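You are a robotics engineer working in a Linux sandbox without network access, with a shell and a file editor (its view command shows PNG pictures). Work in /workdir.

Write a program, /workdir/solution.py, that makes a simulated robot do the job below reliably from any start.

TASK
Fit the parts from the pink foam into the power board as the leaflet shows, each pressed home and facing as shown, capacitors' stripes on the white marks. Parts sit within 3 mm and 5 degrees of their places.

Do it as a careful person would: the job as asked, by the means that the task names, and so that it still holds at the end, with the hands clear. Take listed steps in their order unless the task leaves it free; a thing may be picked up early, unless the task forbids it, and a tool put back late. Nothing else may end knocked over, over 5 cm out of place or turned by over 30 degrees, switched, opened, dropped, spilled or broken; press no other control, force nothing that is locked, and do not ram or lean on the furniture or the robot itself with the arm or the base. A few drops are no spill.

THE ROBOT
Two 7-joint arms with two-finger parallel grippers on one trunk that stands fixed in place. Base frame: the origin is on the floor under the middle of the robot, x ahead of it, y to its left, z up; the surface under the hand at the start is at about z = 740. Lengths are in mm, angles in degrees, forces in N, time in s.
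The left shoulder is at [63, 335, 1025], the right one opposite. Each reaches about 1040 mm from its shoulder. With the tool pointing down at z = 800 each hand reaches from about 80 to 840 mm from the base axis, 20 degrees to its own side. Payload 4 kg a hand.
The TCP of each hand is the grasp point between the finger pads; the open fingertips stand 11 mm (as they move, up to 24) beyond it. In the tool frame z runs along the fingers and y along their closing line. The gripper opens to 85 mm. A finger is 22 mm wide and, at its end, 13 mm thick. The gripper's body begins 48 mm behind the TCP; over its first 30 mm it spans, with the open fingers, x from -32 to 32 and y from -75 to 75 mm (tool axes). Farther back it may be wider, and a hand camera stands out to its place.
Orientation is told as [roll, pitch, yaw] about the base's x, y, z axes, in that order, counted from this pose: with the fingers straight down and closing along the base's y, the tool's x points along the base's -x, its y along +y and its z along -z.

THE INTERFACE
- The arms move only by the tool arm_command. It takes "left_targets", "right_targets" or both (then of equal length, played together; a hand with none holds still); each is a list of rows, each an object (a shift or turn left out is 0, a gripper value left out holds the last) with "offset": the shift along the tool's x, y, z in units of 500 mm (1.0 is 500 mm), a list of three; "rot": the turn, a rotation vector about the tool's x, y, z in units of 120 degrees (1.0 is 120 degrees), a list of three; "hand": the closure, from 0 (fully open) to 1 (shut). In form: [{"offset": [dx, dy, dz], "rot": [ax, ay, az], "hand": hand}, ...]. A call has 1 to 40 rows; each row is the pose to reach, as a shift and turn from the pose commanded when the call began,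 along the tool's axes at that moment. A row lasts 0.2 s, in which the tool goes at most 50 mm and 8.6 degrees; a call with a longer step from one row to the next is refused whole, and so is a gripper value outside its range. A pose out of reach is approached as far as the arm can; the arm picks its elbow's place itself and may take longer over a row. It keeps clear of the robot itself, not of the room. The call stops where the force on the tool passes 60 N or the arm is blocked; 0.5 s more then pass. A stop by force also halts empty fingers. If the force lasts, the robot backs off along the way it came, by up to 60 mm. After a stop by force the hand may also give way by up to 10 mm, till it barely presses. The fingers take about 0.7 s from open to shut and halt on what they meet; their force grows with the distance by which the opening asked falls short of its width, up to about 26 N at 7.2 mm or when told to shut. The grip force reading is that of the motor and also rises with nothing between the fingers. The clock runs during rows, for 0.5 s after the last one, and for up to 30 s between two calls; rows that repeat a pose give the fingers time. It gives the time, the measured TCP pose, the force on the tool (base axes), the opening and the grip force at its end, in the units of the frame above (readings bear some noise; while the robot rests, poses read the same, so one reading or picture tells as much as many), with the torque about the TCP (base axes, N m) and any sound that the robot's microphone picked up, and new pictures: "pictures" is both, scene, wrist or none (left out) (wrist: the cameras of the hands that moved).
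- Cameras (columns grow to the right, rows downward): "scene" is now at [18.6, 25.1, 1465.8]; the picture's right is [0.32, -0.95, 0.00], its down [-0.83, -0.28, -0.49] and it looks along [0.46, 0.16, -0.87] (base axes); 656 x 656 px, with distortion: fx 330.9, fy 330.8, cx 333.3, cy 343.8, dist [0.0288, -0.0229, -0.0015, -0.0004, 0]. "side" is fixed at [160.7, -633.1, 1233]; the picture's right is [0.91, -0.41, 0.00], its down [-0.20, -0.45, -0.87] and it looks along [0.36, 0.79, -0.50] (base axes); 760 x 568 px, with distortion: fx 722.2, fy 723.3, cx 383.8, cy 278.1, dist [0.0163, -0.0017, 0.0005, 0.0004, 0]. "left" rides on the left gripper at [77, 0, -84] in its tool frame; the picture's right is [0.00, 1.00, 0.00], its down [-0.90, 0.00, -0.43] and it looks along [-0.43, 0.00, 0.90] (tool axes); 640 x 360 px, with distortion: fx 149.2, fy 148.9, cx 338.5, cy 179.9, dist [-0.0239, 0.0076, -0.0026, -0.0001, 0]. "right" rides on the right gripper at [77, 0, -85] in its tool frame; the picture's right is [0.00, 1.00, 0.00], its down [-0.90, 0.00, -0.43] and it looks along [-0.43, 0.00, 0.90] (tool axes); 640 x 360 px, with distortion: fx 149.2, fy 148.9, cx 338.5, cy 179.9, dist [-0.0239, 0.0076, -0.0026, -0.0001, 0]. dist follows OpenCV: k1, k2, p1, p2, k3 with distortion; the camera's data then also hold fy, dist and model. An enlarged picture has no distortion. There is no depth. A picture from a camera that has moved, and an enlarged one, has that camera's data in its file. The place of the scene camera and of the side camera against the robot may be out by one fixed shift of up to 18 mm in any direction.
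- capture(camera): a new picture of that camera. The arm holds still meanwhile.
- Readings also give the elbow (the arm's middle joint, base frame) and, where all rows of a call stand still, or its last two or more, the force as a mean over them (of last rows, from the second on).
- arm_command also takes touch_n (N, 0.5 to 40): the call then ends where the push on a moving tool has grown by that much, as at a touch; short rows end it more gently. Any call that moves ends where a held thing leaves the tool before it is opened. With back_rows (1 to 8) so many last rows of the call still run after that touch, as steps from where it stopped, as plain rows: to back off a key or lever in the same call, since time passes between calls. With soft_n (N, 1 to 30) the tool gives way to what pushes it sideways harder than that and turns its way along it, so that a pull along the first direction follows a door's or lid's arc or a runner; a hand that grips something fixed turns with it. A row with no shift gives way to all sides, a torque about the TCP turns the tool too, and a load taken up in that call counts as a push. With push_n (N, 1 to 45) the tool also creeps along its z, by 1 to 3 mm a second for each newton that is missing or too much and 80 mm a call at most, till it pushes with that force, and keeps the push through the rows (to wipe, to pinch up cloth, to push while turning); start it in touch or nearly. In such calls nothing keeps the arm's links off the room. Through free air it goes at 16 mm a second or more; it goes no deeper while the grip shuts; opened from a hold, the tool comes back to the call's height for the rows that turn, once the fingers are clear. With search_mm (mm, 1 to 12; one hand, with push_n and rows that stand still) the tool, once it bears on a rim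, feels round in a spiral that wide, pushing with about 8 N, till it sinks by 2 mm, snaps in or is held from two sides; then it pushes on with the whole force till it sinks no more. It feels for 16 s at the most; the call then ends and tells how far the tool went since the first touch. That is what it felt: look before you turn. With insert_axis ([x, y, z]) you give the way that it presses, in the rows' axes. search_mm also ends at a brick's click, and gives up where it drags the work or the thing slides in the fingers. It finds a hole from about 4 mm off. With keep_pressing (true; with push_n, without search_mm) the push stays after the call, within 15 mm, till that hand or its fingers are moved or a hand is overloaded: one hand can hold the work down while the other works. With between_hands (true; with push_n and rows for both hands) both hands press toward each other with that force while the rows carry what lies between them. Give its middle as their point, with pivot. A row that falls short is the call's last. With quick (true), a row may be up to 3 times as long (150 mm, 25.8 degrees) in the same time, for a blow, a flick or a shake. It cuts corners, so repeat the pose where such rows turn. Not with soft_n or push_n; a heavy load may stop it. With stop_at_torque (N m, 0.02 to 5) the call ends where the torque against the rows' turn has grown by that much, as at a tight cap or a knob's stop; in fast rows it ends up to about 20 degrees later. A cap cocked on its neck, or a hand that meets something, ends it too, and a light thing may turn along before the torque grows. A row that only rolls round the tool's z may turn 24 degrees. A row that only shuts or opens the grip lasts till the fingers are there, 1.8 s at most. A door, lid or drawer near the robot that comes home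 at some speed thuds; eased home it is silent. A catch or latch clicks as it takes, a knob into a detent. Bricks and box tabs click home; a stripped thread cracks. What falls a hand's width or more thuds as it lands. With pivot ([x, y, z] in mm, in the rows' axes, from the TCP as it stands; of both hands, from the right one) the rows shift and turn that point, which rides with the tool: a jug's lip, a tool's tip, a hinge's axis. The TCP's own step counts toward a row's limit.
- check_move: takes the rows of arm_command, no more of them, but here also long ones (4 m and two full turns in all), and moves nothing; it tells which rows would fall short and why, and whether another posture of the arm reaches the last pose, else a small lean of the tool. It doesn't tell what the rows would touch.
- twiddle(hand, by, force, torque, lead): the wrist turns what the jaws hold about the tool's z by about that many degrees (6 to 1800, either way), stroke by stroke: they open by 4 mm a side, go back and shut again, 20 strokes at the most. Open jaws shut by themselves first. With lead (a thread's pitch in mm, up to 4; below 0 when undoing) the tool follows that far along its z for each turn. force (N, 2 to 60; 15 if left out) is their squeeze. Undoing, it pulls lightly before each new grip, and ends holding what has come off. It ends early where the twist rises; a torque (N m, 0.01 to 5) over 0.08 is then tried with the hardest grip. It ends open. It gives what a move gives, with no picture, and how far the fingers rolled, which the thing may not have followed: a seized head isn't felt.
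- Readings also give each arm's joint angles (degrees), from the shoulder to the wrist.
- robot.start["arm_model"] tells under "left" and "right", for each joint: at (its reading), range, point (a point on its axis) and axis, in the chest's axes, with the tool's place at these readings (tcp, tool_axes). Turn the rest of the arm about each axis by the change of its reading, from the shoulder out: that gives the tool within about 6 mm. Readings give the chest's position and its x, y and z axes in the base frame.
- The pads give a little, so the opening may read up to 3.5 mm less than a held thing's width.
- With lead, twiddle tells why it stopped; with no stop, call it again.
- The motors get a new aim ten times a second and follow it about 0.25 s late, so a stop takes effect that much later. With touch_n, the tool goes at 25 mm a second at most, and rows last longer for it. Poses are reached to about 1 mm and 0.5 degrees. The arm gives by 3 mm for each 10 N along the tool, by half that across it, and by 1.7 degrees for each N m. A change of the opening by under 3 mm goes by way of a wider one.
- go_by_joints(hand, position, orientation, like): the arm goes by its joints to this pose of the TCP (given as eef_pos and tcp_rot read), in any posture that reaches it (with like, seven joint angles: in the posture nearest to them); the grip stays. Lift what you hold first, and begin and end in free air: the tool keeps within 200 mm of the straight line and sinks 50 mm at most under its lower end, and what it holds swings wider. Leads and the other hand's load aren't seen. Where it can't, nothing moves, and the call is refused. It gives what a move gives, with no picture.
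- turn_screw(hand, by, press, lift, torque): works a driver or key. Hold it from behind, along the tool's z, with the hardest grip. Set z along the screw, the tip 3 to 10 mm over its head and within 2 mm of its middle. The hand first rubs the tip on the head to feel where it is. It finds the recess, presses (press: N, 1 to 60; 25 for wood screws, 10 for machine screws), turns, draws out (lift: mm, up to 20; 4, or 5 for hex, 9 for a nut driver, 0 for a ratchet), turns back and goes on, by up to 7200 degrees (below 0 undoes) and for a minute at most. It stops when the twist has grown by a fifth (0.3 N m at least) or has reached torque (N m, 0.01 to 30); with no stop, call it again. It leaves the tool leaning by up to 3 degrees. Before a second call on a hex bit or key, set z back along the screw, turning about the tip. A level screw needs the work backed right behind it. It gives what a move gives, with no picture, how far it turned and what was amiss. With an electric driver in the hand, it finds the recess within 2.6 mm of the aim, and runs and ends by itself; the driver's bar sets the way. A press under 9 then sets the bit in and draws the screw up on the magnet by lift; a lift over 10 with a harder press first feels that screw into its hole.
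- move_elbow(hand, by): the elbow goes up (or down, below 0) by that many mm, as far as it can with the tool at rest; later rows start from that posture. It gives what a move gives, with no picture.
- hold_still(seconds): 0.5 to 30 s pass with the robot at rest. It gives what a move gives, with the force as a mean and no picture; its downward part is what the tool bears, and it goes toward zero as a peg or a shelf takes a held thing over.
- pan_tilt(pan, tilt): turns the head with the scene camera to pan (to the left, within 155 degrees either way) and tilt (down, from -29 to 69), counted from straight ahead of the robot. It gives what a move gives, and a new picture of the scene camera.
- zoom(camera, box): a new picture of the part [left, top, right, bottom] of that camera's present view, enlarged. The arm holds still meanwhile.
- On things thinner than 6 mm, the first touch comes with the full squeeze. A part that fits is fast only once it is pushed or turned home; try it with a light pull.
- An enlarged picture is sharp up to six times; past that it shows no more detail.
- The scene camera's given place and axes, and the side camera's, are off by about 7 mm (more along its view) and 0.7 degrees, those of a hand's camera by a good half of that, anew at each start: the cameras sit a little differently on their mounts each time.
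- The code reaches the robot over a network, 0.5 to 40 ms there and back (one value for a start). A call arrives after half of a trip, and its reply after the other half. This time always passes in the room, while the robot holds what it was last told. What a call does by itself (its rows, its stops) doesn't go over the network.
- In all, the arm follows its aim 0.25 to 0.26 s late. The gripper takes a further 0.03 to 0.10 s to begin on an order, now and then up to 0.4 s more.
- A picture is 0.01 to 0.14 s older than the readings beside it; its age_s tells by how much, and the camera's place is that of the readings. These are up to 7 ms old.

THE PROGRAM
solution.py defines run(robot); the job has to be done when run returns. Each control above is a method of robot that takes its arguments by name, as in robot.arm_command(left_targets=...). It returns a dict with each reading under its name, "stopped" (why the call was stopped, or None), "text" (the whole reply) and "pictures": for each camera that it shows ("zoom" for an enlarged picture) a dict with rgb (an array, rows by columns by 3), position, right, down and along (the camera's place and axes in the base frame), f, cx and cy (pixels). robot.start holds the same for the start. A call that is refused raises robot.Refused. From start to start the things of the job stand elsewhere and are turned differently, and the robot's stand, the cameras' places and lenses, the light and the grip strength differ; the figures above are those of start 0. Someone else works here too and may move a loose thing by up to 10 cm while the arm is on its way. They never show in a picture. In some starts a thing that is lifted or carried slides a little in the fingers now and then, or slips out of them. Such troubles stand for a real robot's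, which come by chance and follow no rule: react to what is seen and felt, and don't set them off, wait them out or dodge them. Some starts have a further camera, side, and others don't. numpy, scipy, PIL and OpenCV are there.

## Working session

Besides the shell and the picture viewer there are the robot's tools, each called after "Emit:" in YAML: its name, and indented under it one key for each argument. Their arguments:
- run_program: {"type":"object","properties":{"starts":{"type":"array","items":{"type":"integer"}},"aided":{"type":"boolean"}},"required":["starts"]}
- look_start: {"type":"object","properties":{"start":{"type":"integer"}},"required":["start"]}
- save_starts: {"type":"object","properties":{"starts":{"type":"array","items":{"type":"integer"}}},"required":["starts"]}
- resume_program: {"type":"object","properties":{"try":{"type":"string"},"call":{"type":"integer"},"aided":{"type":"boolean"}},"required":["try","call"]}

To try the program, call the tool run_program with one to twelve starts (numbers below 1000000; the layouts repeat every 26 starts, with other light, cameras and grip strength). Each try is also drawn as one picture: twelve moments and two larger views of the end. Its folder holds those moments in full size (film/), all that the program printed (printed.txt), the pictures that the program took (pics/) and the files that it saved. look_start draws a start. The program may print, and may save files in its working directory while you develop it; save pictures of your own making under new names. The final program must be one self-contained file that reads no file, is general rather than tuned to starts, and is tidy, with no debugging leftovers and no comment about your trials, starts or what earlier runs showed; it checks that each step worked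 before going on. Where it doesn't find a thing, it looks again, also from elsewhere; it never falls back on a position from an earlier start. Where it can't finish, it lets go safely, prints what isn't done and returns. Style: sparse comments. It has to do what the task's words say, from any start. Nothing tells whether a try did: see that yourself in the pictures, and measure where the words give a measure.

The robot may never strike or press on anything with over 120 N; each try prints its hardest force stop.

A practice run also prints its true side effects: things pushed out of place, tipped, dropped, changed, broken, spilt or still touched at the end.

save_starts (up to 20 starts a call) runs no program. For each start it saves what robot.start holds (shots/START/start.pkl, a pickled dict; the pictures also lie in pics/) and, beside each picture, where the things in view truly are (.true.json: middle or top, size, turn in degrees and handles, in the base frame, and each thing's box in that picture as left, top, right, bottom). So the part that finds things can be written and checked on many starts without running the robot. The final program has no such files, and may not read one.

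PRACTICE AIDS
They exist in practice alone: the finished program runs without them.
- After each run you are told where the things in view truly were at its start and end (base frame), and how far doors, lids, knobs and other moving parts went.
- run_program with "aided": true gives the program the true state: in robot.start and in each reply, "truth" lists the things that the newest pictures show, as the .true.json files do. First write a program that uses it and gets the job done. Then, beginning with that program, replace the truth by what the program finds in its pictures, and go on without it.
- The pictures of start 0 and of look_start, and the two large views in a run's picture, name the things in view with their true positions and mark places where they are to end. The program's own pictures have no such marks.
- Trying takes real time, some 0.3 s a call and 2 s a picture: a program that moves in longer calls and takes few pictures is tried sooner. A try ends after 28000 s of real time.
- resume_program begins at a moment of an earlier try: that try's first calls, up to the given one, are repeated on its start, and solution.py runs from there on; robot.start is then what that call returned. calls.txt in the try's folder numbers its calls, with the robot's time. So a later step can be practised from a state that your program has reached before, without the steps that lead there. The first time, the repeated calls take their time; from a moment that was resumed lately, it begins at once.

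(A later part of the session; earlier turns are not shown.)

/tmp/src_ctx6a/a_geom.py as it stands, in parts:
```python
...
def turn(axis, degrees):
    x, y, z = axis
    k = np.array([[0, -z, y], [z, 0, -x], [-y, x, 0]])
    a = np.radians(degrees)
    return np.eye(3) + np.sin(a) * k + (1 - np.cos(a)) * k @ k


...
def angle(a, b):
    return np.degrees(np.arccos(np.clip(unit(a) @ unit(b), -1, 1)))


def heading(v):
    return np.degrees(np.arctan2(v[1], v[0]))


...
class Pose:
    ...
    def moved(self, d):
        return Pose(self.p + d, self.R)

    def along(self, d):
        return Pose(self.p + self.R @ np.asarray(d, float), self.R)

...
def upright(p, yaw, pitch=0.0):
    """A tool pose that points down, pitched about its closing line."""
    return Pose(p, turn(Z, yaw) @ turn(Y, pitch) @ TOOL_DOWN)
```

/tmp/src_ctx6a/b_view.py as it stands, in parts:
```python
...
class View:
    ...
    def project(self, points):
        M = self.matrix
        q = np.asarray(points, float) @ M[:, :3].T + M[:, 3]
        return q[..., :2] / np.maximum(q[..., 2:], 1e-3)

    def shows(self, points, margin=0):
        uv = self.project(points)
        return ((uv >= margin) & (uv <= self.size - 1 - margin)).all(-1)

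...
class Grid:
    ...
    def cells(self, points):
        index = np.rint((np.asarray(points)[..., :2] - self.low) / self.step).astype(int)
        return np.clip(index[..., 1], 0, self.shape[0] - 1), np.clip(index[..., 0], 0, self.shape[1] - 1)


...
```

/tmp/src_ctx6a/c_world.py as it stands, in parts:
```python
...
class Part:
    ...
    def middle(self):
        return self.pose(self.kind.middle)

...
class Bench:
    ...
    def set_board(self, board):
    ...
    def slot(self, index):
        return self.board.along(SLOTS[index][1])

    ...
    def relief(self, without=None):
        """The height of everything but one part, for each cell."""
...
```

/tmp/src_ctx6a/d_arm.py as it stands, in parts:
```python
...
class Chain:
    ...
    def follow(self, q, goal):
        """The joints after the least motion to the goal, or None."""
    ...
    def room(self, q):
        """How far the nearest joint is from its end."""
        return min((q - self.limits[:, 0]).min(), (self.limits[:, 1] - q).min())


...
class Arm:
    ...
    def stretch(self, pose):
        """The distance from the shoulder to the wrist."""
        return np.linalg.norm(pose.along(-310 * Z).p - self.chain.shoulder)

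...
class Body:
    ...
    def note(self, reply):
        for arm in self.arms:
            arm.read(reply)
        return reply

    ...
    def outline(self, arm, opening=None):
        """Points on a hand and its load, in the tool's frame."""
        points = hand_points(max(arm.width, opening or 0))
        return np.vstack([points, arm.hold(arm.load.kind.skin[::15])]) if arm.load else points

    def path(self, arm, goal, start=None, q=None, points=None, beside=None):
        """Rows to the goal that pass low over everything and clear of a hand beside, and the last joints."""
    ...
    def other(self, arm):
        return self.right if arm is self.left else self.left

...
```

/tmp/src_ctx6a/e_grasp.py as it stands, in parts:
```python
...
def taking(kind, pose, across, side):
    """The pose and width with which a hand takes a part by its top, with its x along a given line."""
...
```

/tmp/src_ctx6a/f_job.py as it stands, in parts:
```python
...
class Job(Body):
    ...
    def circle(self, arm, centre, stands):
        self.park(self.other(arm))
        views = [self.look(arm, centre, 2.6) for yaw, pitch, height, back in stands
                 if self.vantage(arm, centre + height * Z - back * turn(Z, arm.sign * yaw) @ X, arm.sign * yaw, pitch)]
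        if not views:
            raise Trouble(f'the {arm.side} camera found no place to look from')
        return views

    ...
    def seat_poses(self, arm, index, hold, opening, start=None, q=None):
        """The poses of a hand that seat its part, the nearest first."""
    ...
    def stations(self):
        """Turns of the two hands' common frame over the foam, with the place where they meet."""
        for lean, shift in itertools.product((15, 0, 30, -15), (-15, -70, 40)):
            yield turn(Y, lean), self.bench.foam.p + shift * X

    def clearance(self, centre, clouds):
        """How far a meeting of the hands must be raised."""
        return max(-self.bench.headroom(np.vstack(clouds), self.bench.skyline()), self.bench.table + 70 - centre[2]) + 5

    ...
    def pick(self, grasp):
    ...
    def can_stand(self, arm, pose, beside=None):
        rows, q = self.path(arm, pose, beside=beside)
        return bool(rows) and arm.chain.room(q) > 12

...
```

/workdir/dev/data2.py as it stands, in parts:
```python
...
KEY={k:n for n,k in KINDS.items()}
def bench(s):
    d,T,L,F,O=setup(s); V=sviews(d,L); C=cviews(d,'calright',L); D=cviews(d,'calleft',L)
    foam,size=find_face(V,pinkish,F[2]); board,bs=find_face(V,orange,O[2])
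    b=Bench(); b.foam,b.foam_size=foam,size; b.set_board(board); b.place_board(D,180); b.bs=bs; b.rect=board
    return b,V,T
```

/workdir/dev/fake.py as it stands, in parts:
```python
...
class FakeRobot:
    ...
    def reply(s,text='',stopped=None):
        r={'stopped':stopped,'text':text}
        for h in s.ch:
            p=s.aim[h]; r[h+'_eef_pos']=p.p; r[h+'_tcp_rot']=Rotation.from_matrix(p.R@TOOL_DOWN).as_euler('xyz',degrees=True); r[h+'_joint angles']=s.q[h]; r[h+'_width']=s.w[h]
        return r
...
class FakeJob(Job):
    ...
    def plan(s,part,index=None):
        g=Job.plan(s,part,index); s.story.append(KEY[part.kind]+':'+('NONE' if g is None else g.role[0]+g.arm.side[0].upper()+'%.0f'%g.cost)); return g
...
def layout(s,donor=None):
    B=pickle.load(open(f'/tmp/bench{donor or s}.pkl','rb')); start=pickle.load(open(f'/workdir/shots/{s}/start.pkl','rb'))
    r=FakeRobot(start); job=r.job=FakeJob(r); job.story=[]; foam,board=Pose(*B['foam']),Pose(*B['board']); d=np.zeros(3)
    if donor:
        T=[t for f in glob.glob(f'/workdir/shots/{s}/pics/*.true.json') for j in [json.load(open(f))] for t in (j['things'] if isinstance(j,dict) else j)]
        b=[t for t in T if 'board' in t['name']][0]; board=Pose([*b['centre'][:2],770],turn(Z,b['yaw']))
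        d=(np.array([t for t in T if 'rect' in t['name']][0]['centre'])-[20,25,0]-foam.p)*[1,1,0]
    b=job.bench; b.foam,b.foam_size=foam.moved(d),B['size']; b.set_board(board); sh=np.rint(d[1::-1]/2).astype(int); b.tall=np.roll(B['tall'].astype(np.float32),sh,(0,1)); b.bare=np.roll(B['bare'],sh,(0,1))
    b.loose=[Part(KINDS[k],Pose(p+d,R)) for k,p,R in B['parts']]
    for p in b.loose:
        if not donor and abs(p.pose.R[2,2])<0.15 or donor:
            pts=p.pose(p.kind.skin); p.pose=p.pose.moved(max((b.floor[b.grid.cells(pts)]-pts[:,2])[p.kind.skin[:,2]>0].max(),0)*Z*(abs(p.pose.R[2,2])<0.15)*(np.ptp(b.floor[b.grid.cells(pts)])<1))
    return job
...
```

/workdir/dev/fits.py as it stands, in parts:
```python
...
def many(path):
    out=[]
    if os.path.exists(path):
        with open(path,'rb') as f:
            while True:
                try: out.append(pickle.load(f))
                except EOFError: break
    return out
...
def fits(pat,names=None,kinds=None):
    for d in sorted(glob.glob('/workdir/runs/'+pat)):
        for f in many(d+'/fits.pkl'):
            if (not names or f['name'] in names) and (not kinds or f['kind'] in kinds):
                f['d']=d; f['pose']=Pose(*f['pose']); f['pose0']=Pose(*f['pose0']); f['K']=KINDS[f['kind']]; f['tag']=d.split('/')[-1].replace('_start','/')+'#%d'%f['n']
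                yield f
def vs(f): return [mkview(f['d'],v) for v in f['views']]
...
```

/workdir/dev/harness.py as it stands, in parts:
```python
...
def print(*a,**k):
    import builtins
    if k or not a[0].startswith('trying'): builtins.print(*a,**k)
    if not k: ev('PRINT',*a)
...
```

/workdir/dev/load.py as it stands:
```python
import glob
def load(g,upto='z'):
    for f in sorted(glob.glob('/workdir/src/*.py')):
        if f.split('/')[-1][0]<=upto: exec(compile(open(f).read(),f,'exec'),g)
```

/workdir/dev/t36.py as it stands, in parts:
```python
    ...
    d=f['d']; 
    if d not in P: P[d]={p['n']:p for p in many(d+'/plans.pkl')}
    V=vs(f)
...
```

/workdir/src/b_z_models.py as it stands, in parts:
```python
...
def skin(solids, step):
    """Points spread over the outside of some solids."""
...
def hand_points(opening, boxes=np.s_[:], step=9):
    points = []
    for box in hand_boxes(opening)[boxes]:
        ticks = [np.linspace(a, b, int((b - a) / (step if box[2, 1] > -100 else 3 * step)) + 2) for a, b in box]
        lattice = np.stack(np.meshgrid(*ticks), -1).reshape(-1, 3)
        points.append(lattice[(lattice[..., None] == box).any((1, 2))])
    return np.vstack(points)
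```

```bash
cd /workdir; cat dev/data2.py | head -30; cat > dev/replay.py <<'EOF'
"""Sets up the kinematic fake in the state of a logged plan: state(run_dir, call)"""
from fake import *
def records(path):
    out=[]
    with open(path,'rb') as f:
        while True:
            try: out.append(pickle.load(f))
            except EOFError: return out
def state(run,call):
    d='/workdir/runs/'+run; P=[p for p in records(d+'/plans.pkl') if p['n']<=call][-1]
    start=pickle.load(open(d+'/start.pkl','rb')); r=FakeRobot(start); job=r.job=FakeJob(r); job.story=[]; b=job.bench
    b.table=P['table']; b.foam,b.foam_size=Pose(*P['foam']),P['size']; b.set_board(Pose(*P['board'])); b.tall=cv2.imdecode(P['tall'],0).astype(np.float32)
    b.loose=[Part(KINDS[k],Pose(p,R)) for k,p,R in P['parts']]
    b.fitted={i:Part(SLOTS[i][0],b.slot(i)) for i in P['fitted']}
    for arm,(q,p,R) in zip(job.arms,P['arms']):
        pose=Pose(p,R); q=arm.chain.follow(q,pose); r.q[arm.side]=q; r.aim[arm.side]=pose; r.w[arm.side]=60
    job.note(r.reply())
    for arm in job.arms: arm.aim=arm.pose
    return job,b.loose[P['which']],(P['a'] or [None])[0]
EOF
cat > dev/t50.py <<'EOF'
from replay import *
def why(job,giver,index):
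    self=job
    taker, kind, hold = self.other(giver), giver.load.kind, giver.hold
    apart = angle(hold.R[:, 2], -Z); C=collections.Counter()
    for (lean, centre), share in itertools.product(self.stations(), (0.5, 0.35, 0.65)):
        R = lean @ turn(X, taker.sign * share * apart) @ upright(centre, taker.sign * 90).R
        give = Pose(centre - R @ hold(kind.middle), R)
        for side in (1, -1):
            take, width = taking(kind, give @ hold, give.R[:, 1], side)
            rise = self.clearance(centre, [give(self.outline(giver)), take(hand_points(width + 10))]) * Z
            ready = take.moved(rise).along(-HOVER * Z)
            rows, q = self.path(taker, ready, points=hand_points(60), beside=give.moved(rise))
            if not rows: C['no taker path',side]+=1
            elif taker.chain.room(q)<=12: C['taker room',side]+=1
            elif not self.can_stand(giver, give.moved(rise)): C['giver',side]+=1
            elif not self.seat_poses(taker, index, take.inv() @ give @ hold, width + 6, ready, q): C['seat',side]+=1
            else: C['ok',side]+=1
    print(dict(C))
for run,n in [('016_start1',226),('016_start15',75),('016_start21',454),('016_start19',781)]:
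    job,part,index=state(run,n); g=job.plan(part,index); print(run,n,KEY[part.kind],g.role,g.arm.side,'slot',job.bench.slot(index).p,'foam',job.bench.foam.p)
    job.pick(g); print(' q',job.left.q.round(),job.right.q.round(),g.arm.hold.p); why(job,g.arm,index)
EOF
cd dev; OMP_NUM_THREADS=1 python3 t50.py
```

```text
from data import *
def rpose(r,s): return Pose(r[s+'_eef_pos'],Rotation.from_euler('xyz',r[s+'_tcp_rot'],degrees=True).as_matrix()@TOOL_DOWN)
def cviews(d,tag,L):
    R=recs(d); last=None; st={}
    for r in R:
        if r.get('left_eef_pos') is not None: last=r
        st[r['n']]=last
    V=views(d,tag,L)
    for v in V:
        r=st[v.rec['n']]; v.covers=[s.placed(rpose(r,h)) for h in('left','right') for s in hand_solids(r[h+'_width'])]
    return V
def sviews(d,L):
    V=cviews(d,'survey',L); P=pics(d,'survey'); out=[]
    for k in range(0,len(V),4):
        v=View(stitch(P[k:k+4]),V[k].lens,V[k].covers); v.cam=V[k].cam; out.append(v)
    return out
def mosaic(V,g,z):
    acc=np.zeros(g.shape+(3,)); w=np.zeros(g.shape)
    for v in V:
        f=v.flatten(v.rgb.astype(np.float32),g,z); m=v.flatten((~v.silhouette(v.covers,5)).astype(np.float32),g,z)>.99
        ww=m*np.exp(-np.linalg.norm(g.points(740)-v.pose.p,axis=-1)/8); acc+=f*ww[...,None]; w+=ww
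    return (acc/np.maximum(w,1e-99)[...,None]).astype(np.uint8)
def up(im): return np.rot90(im,1)[:,::-1].copy()
KEY={k:n for n,k in KINDS.items()}
def bench(s):
    d,T,L,F,O=setup(s); V=sviews(d,L); C=cviews(d,'calright',L); D=cviews(d,'calleft',L)
    foam,size=find_face(V,pinkish,F[2]); board,bs=find_face(V,orange,O[2])
    b=Bench(); b.foam,b.foam_size=foam,size; b.set_board(board); b.place_board(D,180); b.bs=bs; b.rect=board
    return b,V,T
016_start1 226 DC give right slot [492.54 313.24 770.11] foam [ 424.   -170.    753.45]
 q [-37.  27. -13.  86.   6.  68. 140.] [ 61.  40.   2.  98.  -4.  43. -17.] [-5.5   0.   20.53]
{('taker room', 1): 8, ('seat', -1): 26, ('seat', 1): 24, ('taker room', -1): 3, ('no taker path', 1): 1, ('no taker path', -1): 7, ('giver', 1): 3}
016_start15 75 AC give right slot [632.85 341.64 769.94] foam [474.   -19.   753.27]
 q [-25.  27.   6.  86.  -3.  67.  73.] [ 31.  68.  25.  37. -23.  79. -49.] [-5.5  0.  20.3]
{('seat', 1): 26, ('seat', -1): 34, ('taker room', 1): 7, ('no taker path', 1): 3, ('taker room', -1): 1, ('no taker path', -1): 1}
016_start21 454 CX give right slot [469.25 395.73 770.05] foam [ 372.   -119.    752.91]
 q [-31.  27.  -3.  86.   2.  67. 143.] [ 24.  28. -13. 124.   6.  30.  65.] [-1.95  0.   15.14]
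{('seat', 1): 21, ('seat', -1): 23, ('giver', 1): 3, ('giver', -1): 4, ('taker room', 1): 9, ('taker room', -1): 2, ('no taker path', 1): 3, ('no taker path', -1): 7}
016_start19 781 C3 give right slot [605.16 445.2  769.85] foam [523.   -70.   753.41]
 q [-23.  27.   9.  86.  -4.  67.  13.] [29. 40. -3. 94.  2. 45. 97.] [-0.43 -0.07 18.98]
{('seat', 1): 32, ('seat', -1): 31, ('taker room', 1): 3, ('no taker path', 1): 1, ('no taker path', -1): 2, ('taker room', -1): 3}
```

```bash
cd /workdir/dev; cat > t51.py <<'EOF'
from replay import *
ims=[]
for run,n in [('016_start1',226),('016_start15',75),('016_start21',454),('016_start19',781)]:
    job,part,index=state(run,n); b=job.bench; arm=job.left; s=b.slot(index)
    for yaw in (0,90):
        goal=upright(s.p+(part.kind.height-6+24)*Z,heading(s.R[:,0])+yaw)
        rows,q=job.path(arm,goal.moved(HOVER*Z)); pts=goal(hand_points(20,step=4)); h=pts[:,2]-b.relief()[b.grid.cells(pts)]
        print(run,yaw,rows and len(rows),'headroom %.0f'%h.min(),'at',(pts[h.argmin()]-s.p).round(),'stretch %.0f'%arm.stretch(goal))
    im=cv2.cvtColor(np.clip((b.relief()-b.table)*1.5,0,255).astype(np.uint8),cv2.COLOR_GRAY2BGR); r,c=b.grid.cells(s.p); cv2.circle(im,(int(c),int(r)),3,(0,0,255),-1); ims.append(up(im))
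cv2.imwrite('/workdir/pics/t51.png',np.vstack([np.hstack(ims[:2]),np.hstack(ims[2:])]))
EOF
OMP_NUM_THREADS=1 python3 t51.py
```

```text
016_start1 0 12 headroom -68 at [46. 18. 52.] stretch 441
016_start1 90 21 headroom -41 at [29. 41. 79.] stretch 441
016_start15 0 8 headroom -17 at [ 63.  16. 103.] stretch 580
016_start15 90 22 headroom 7 at [-17. -12.   7.] stretch 580
016_start21 0 32 headroom -63 at [17. 18. 57.] stretch 425
016_start21 90 43 headroom -72 at [16. 17. 48.] stretch 425
016_start19 0 19 headroom -33 at [33. 46. 87.] stretch 567
016_start19 90 10 headroom -33 at [29. 49. 87.] stretch 567
```

View /workdir/pics/t51.png

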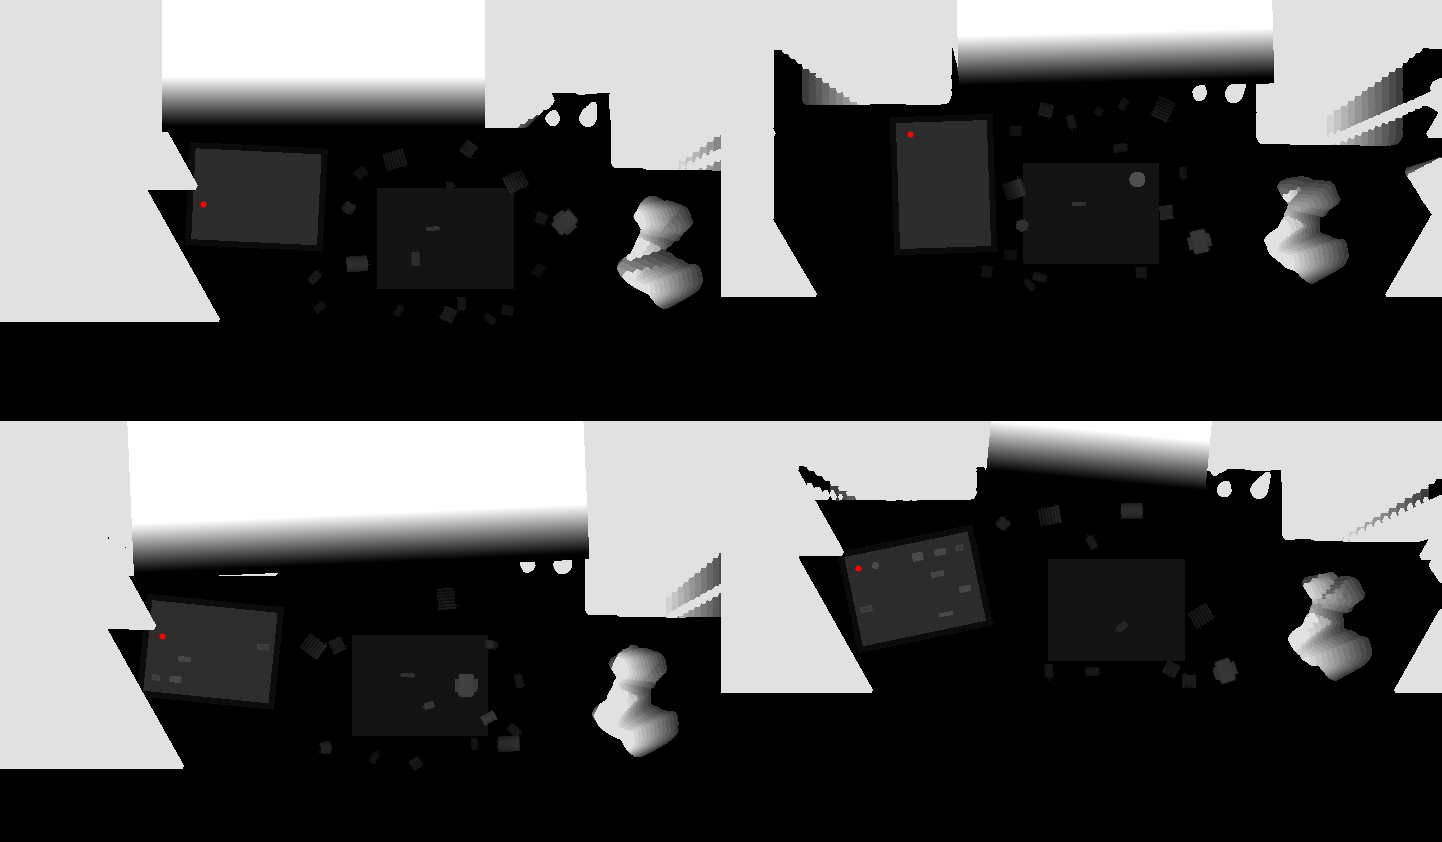

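```bash
cd /workdir; python3 - <<'EOF'
import cv2,glob,numpy as np
a=[cv2.imread(sorted(glob.glob(f'runs/016_start{s}/stock_*.jpg'))[0]) for s in (15,19)]
b=[cv2.imread(glob.glob(f'shots/{s}/pics/*scene.png')[0]) for s in (15,19)]
b=[cv2.resize(x,(a[0].shape[0],)*2) for x in b]
im=np.vstack([np.hstack(p) for p in zip(a,b)]); cv2.imwrite('pics/t.png',cv2.resize(im,None,fx=.8,fy=.8,interpolation=cv2.INTER_AREA))
EOF
```

```text
(no output)
```

View /workdir/pics/t.png

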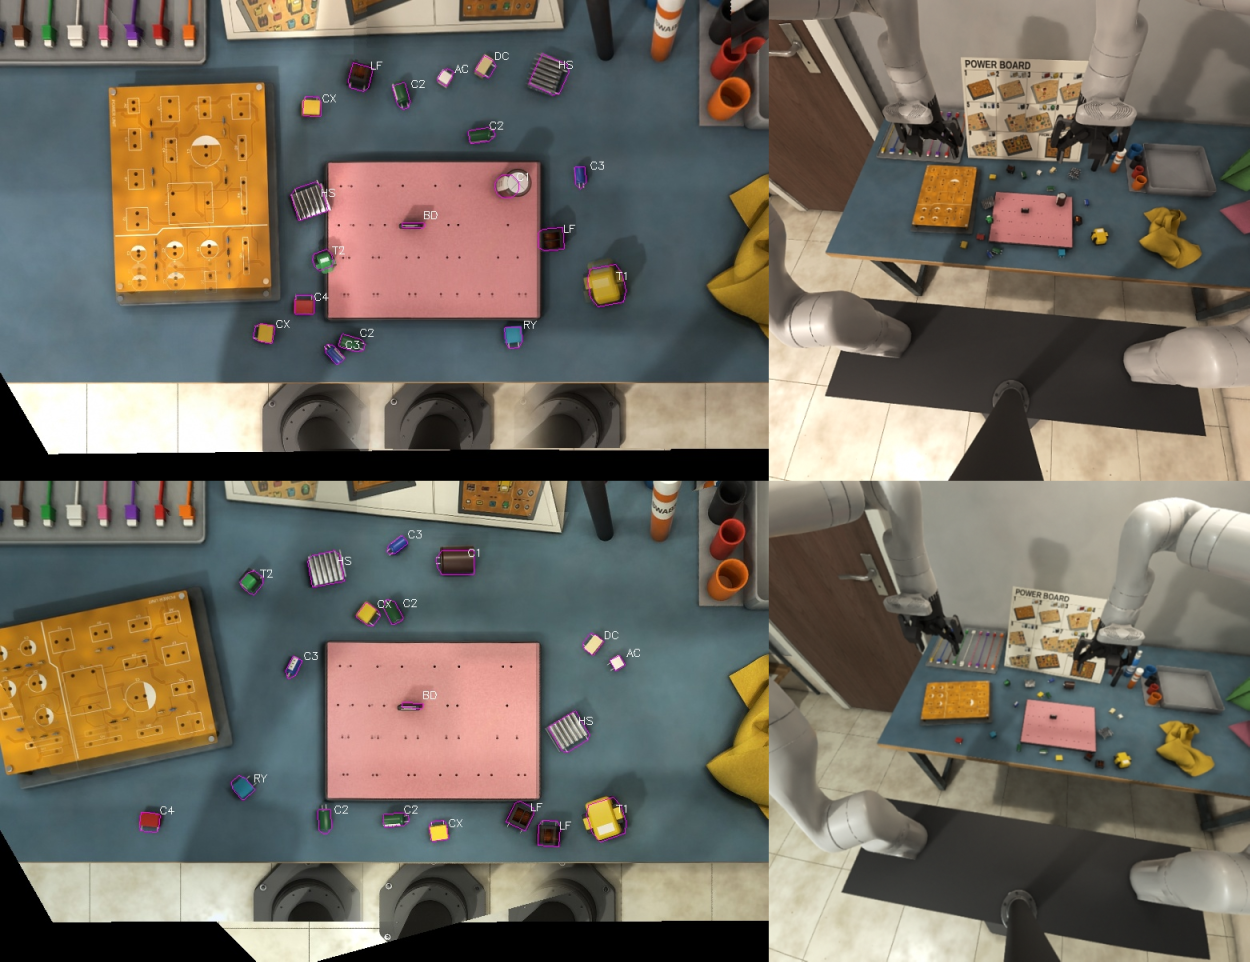

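```bash
cd /workdir; grep -A1 -E "^#42[5-9] |^#430 " runs/016_start10/log.txt | cut -c1-330 | head -14; echo; grep -h "held up: None" runs/016_start*/events.txt | grep TROUBLE | grep -v put_down | wc -l; for s in 1 2 9 13 15 16 19 20 21 22 24; do grep -B1 "TROUBLE.*held up: None" runs/016_start$s/log.txt | grep "^#" | sed 's/ rt=[0-9]*//; s/arm_ //; s/  */ /g; s/\[ /[/g; s/, / /g' | cut -c1-260 | sed "s/^/$s /" | head -4; done
```

```text
#425 arm_ t=630.4 rt=1129  R13 [480.9, -558.3, 974.0] [-0.5, 0.1, -7.8] F[0.9, 0.5, 1.5] w65.8 q[  -4   29   39   87  -19   70 -143] 
#426 move t=631.6 rt=1131  R0 [479.9, -558.2, 972.9] [-0.5, 0.1, -7.8] F[0.4, -0.1, -0.3] w65.8 q[ -10   28   28   87  -13   69 -148]  right hand out of reach, approached as far as the arm can: row 1
#427 arm_ t=636.6 rt=1141  L21 [322.0, -202.4, 830.0] [-1.5, 42.6, -134.7] F[0.7, -0.5, 0.7] w11.2 q[  92   75   45   38   -5   96 -114]  left hand out of reach, approached as far as the arm can: row 20 (row 20: the arm would meet the other arm; sh
#428 arm_ t=637.3 rt=1142  L1 [320.2, -203.4, 816.4] [-1.6, 42.5, -134.8] F[0.4, 0.1, -0.6] w11.2 q[  92   76   44   38   -6   95 -114]  left hand out of reach, approached as far as the arm can: row 1 (row 1: the arm would meet the other arm; shor
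>> TROUBLE in put_down Trouble the left arm was held up: None
--
#429 arm_ t=638.3 rt=1143  R1 [479.9, -558.0, 972.9] [-0.5, 0.1, -7.8] F[0.14, -0.12, -0.15] w72.1 q[ -10   28   28   87  -13   69 -148] 
#430 arm_ t=639.3 rt=1146  L2 [320.3, -203.3, 816.2] [-1.6, 42.5, -134.8] F[0.2, 0.6, -0.4] w11.2 q[  92   76   44   38   -6   95 -114]  left hand out of reach, approached as far as the arm can: row 1 (row 1: the arm would meet the other arm; shor
>> TROUBLE in put_down Trouble the left arm was held up: None

11
2 #448 t=584.4 R12 [473.0 -565.2 971.0] [0.3 0.3 23.7] F[0.1 0.0 0.1] w60.1 q[-5 29 39 87 -19 70 -110] 
13 #179 t=243.5 R7 [339.4 -48.0 962.0] [0.5 0.2 -0.1] F[-0.3 0.0 -0.6] w84.8 q[6 26 -55 101 24 64 111] 
16 #467 t=635.3 L1 [564.4 -105.0 835.9] [-32.9 14.7 0.2] F[1.7 2.2 5.0] w21.6 q[8 65 -42 61 2 56 147] 
16 #496 t=675.5 L19 [568.7 -69.3 853.7] [44.7 -15.5 179.8] F[0.7 0.5 -0.1] w60.5 q[16 56 -3 72 -52 62 6] 
16 #565 t=772.0 L16 [576.5 -75.3 862.7] [-45.0 14.7 0.1] F[-0.2 -0.7 0.3] w60.5 q[-4 67 -51 69 -1 49 155] 
16 #634 t=863.0 L16 [568.3 -65.6 856.3] [-44.8 15.0 0.2] F[0.2 0.1 0.4] w60.5 q[-8 70 -58 72 9 48 149] 
19 #493 t=671.3 L9 [511.8 -55.1 820.6] [44.5 -14.9 -178.8] F[0.1 -0.4 0.3] w26.0 q[17 53 -2 89 -61 54 19] 
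20 #89 t=154.7 R1 [400.0 -117.3 804.7] [0.0 45.2 -32.1] F[1.5 -3.2 20.7] w29.9 q[-14 64 -45 87 6 70 123] 
20 #92 t=158.9 R2 [398.6 -117.4 823.0] [0.0 44.9 -32.2] F[0.7 0.7 -0.2] w29.9 q[-14 62 -46 87 5 71 122] 
22 #327 t=429.5 L16 [471.8 -73.0 871.8] [44.9 -15.3 -179.9] F[-0.9 0.2 0.2] w59.6 q[0 51 -36 93 -32 38 -4] 
24 #702 t=965.7 L5 [342.6 13.3 846.8] [-0.6 1.6 118.0] F[-0.1 0.2 0.0] w12.9 q[46 30 -3 109 3 40 11] 
24 #1009 t=1425.5 L1 [419.3 -179.2 799.4] [41.7 -15.0 -179.0] F[-0.36 0.14 -0.83] w5.9 q[12 62 -43 92 -13 21 -25] 
```

```bash
cd /workdir; ls runs/016_start1/fit | grep AC | head -8 | tr '\n' ' '; ls runs/016_start2/fit | grep C4 | head -6| tr '\n' ' '; ls runs/016_start19/fit | grep BD | tr '\n' ' '; python3 - <<'EOF'
import cv2,glob,numpy as np
F=sorted(glob.glob('runs/016_start1/fit/*inspect_AC*'))[:3]+sorted(glob.glob('runs/016_start2/fit/*inspect_C4*'))[:2]+[f for f in sorted(glob.glob('runs/016_start19/fit/*inspect_BD*')) if '/050' in f]
im=[cv2.imread(f) for f in F]; im=[np.pad(i,((0,0),(0,600-i.shape[1]),(0,0))) for i in im]
cv2.imwrite('pics/t.png',np.hstack([np.vstack(im[:3]),np.vstack(im[3:6])]))
EOF
```

```text
0067_inspect_AC.jpg 0103_inspect_AC.jpg 0117_inspect_AC.jpg 0125_inspect_AC.jpg 0133_inspect_AC.jpg 0183_inspect_AC.jpg 0197_inspect_AC.jpg 0199_pick_AC.jpg 0195_inspect_C4.jpg 0229_inspect_C4.jpg 0237_inspect_C4.jpg 0245_inspect_C4.jpg 0288_inspect_C4.jpg 0290_pick_C4.jpg 0452_inspect_BD.jpg 0455_pick_BD.jpg 0468_measure_BD.jpg 0480_measure_BD.jpg 0508_inspect_BD.jpg 0518_inspect_BD.jpg 0521_pick_BD.jpg 0577_inspect_BD.jpg 0579_pick_BD.jpg 0595_measure_BD.jpg 0607_measure_BD.jpg 0624_press_BD.jpg 
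```

View /workdir/pics/t.png

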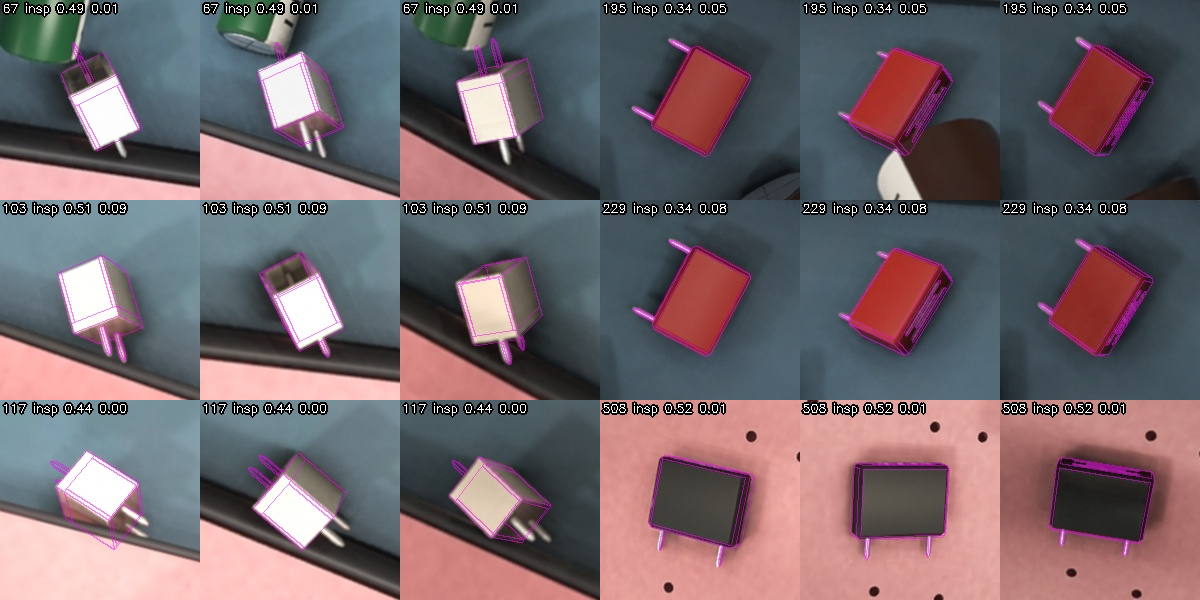

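```bash
cd /workdir/dev; cat > t52.py <<'EOF'
from replay import *
ims=[]
for run,n in [('016_start2',229),('016_start19',508),('016_start1',103),('016_start16',370),('016_start20',70)]:
    job,part,index=state(run,n); b=job.bench; pts=part.pose(part.kind.skin); body=part.kind.skin[:,2]>0
    print(run,KEY[part.kind],'mid',part.middle.round(1),'low',(pts[:,2]-b.floor[b.grid.cells(pts)])[body].min().round(1),'table %.1f foam %.1f'%(b.table,b.foam.p[2]),part.pose.R[2].round(2))
    r,c=b.grid.cells(part.middle); H=b.relief()[r-50:r+50,c-50:c+50]; ims.append(up(cv2.resize(np.clip((H-b.table)*4+30,0,255).astype(np.uint8),None,fx=3,fy=3,interpolation=0)))
    g=job.plan(part,index); print('  ',g and (g.role,g.cost))
cv2.imwrite('/workdir/pics/t.png',np.hstack(ims))
EOF
OMP_NUM_THREADS=1 python3 t52.py
```

```text
016_start2 C4 mid [600.8 -15.1 744.5] low -0.2 table 740.1 foam 753.0 [ 0.01 -1.    0.01]
   None
016_start19 BD mid [481.8 -80.9 755.5] low -1.2 table 740.1 foam 753.4 [-0.03 -1.   -0.  ]
   None
016_start1 AC mid [ 534.4 -138.3  748.9] low -11.7 table 740.3 foam 753.4 [-1.    0.01  0.03]
   None
016_start16 CX mid [554.6  30.8 745.6] low -1.1 table 740.4 foam 753.3 [-0.04  1.   -0.06]
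   NoneTraceback (most recent call last):
  File "/workdir/dev/t52.py", line 4, in <module>
    job,part,index=state(run,n); b=job.bench; pts=part.pose(part.kind.skin); body=part.kind.skin[:,2]>0
                   ~~~~~^^^^^^^
  File "/workdir/dev/replay.py", line 10, in state
    d='/workdir/runs/'+run; P=[p for p in records(d+'/plans.pkl') if p['n']<=call][-1]
                              ~~~~~~~~~~~~~~~~~~~~~~~~~~~~~~~~~~~~~~~~~~~~~~~~~~~~^^^^
IndexError: list index out of range
```

View /workdir/pics/t.png

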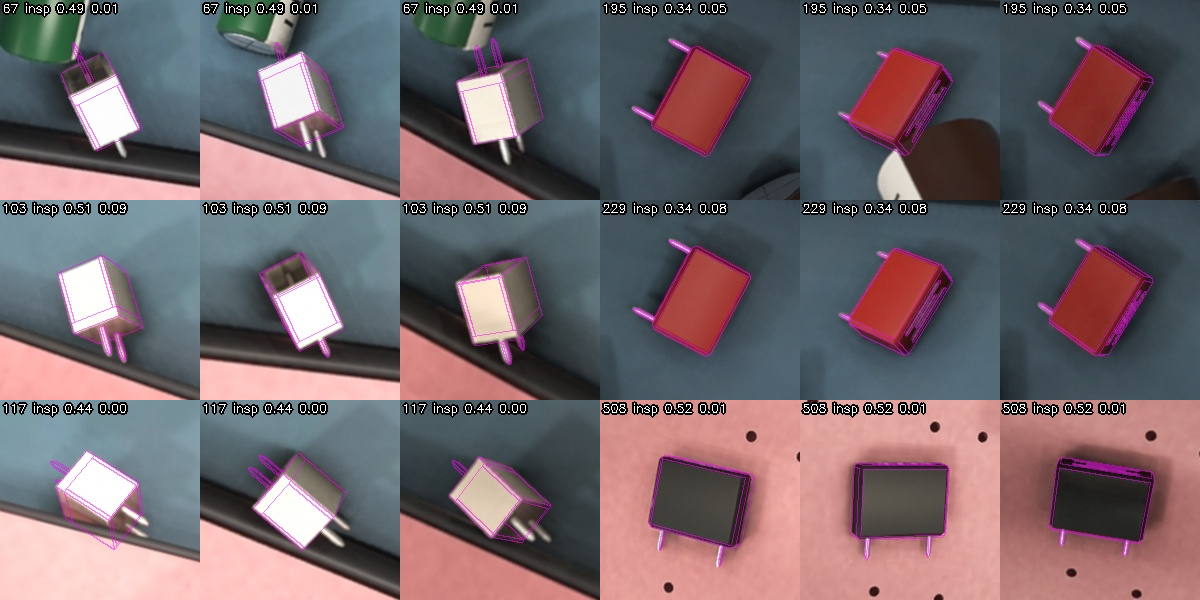

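```bash
cd /workdir/dev; sed -i "s/('016_start20',70)/('016_start20',72)/" t52.py; OMP_NUM_THREADS=1 python3 t52.py 2>&1 | tail -2
```

```text
016_start20 C1 mid [ 525.1 -291.8  773.8] low 0.3 table 740.2 foam 753.4 [ 0.01 -0.03  1.  ]
   ('move', np.float64(4.731930453760364))
```

View /workdir/pics/t.png

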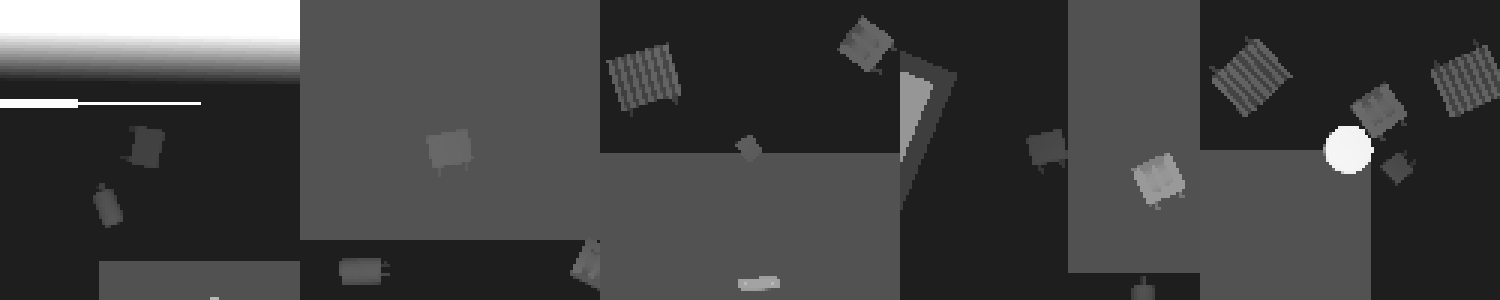

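```bash
cd /workdir/dev; cat fits.py | head -40; cat t10.py
```

```text
"""Loads the fits of earlier runs."""
import sys,os,glob,pickle,time; sys.path.insert(0,'/workdir/dev')
import load; load.load(globals())
np.set_printoptions(precision=1,suppress=True,linewidth=200)
KEY={k:n for n,k in KINDS.items()}
def many(path):
    out=[]
    if os.path.exists(path):
        with open(path,'rb') as f:
            while True:
                try: out.append(pickle.load(f))
                except EOFError: break
    return out
_z={}
def zooms(d):
    if d not in _z: _z[d]=sorted(glob.glob(d+'/pics/*_zoom.png'),key=lambda p:int(os.path.basename(p).split('_')[0]))
    return _z[d]
def mkview(d,v):
    rgb=cv2.imread(zooms(d)[v['file']-1])[...,::-1].copy(); L=Lens(); L.fix,L.gain=Pose(*v['fix']),v['gain']
    R=v['told'][1]
    return View(dict(rgb=rgb,right=R[:,0],down=R[:,1],along=R[:,2],position=v['told'][0],f=v['f'],cx=v['centre'][0],cy=v['centre'][1]),L,[Solid(c,p,pl.astype(float)) for c,p,pl in v['covers']])
def fits(pat,names=None,kinds=None):
    for d in sorted(glob.glob('/workdir/runs/'+pat)):
        for f in many(d+'/fits.pkl'):
            if (not names or f['name'] in names) and (not kinds or f['kind'] in kinds):
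                f['d']=d; f['pose']=Pose(*f['pose']); f['pose0']=Pose(*f['pose0']); f['K']=KINDS[f['kind']]; f['tag']=d.split('/')[-1].replace('_start','/')+'#%d'%f['n']
                yield f
def vs(f): return [mkview(f['d'],v) for v in f['views']]
def ov(view,kind,pose,label,size=200,lines=True):
    reach=kind.radius*1.25+4
    w=Window(view.pose.p,pose(kind.middle),reach,reach/(size//2)*0.9999)
    im=cv2.warpPerspective(view.rgb,view.matrix[:,:3]@w.to_ray,(w.size,)*2,flags=cv2.INTER_CUBIC|cv2.WARP_INVERSE_MAP)
    near,owner,normal=w.draw([s.placed(pose) for s in kind.solids])
    e=np.zeros(near.shape,bool)
    for a,b in((np.s_[1:],np.s_[:-1]),(np.s_[:,1:],np.s_[:,:-1])):
        e[a]|=(owner[a]!=owner[b])|((owner[a]>=0)&((normal[a]*normal[b]).sum(-1)<0.8))
    if lines: im[e]=(im[e]*0.5+np.array([255,0,255])*0.5).astype(np.uint8)
    cv2.putText(im,label,(2,12),0,0.4,(0,0,0),3); cv2.putText(im,label,(2,12),0,0.4,(255,255,255),1)
    return im[:size,:size]
def sheet(ims,W=1600,name='sheet'):
from data2 import *
for s in map(int,sys.argv[1:]):
    t0=time.time(); b,V,T=bench(s); t1=time.time()
    tb=[t for t in T if 'board' in t['name']][0]
    sv=Survey(b,V); sv.find_parts(); sv.map_obstacles(); t2=t3=time.time()
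    print(s,'foam',b.foam.p,'%.1f'%heading(b.foam.R[:,0]),b.foam_size,'board',b.board.p-tb['centre'],'%.1f'%wrap(heading(b.board.R[:,0])-tb['yaw']),b.bs,'t %.1f %.1f %.1f'%(t1-t0,t2-t1,t3-t2))
    out=[]
    for p in b.loose:
        c=p.pose(p.kind.middle-[0,0,3]); tt=[t for t in T if key(t)==KEY[p.kind]]
        e=min([np.linalg.norm(c-t['centre']) for t in tt],default=-1)
        out.append('%s %.2f%s'%(KEY[p.kind],p.score,' e%.0f'%e if e>12 else ''))
    print('  ',len(b.loose),', '.join(out))
    print('   rect',b.rect.p-b.board.p,'%.1f'%((heading(b.rect.R[:,0])-heading(b.board.R[:,0])+45)%90-45))
    g=Grid(b.foam.p+[0,60,0],(300,480),1.0); im=mosaic(V,g,748)
    for p in b.loose:
        cv2.polylines(im,[cv2.convexHull(((p.hull.corners[:,:2]-g.low)/g.step).astype(np.int32))],True,(255,0,255),1)
    im=up(im)
    for p in b.loose:
        c=(p.middle[:2]-g.low)/g.step; cv2.putText(im,KEY[p.kind],(int(g.shape[0]-c[1])+12,int(g.shape[1]-c[0])-8),0,.45,(255,255,255),1)
    h=up(np.clip((b.relief()-b.table)*1.5,0,255).astype(np.uint8))
    mont(f's{s}',[im,h],2)
    pickle.dump(dict(foam=(b.foam.p,b.foam.R),size=b.foam_size,board=(b.board.p,b.board.R),tall=b.tall,bare=b.bare,parts=[(KEY[p.kind],p.pose.p,p.pose.R) for p in b.loose]),open(f'/tmp/bench{s}.pkl','wb'))
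```

```bash
cd /workdir/dev; cat > t53.py <<'EOF'
from fits import *
ims=[]
for run,n in [('016_start1',103),('016_start16',None),('016_start20',None)]:
    P=many(f'/workdir/runs/{run}/plans.pkl')
    F=[f for f in fits(run,['inspect']) if (f['n']==n if n else f['kind']==('CX' if '16' in run[-2:] else 'C1'))]; f=F[1 if run.endswith('16') else 0]
    p=[p for p in P if p['n']<=f['n']][-1]; foam=Pose(*p['foam']); size=p['size']; print(size)
    for v in vs(f):
        im=v.rgb.copy()
        for s,z,c in((size,0,(0,255,0)),(size+6,-13,(255,255,0))):
            pts=foam(np.array([(a*s[0]/2,b*s[1]/2,z) for a,b in((-1,-1),(1,-1),(1,1),(-1,1),(-1,-1))])); pts=np.vstack([np.linspace(a,b,200) for a,b in zip(pts,pts[1:])]); pts=pts[v.shows(pts)]
            for u in v.project(pts): cv2.circle(im,tuple(u.astype(int).tolist()),1,c,-1)
        ims.append(cv2.resize(im,(520,293)))
cv2.imwrite('/workdir/pics/t.png',np.vstack([np.hstack(ims[k:k+3]) for k in(0,3,6)])[...,::-1])
EOF
OMP_NUM_THREADS=1 python3 t53.py 2>&1 | tail -4
```

```text
[266. 200.]
[266. 196.]
[194. 266.]
```

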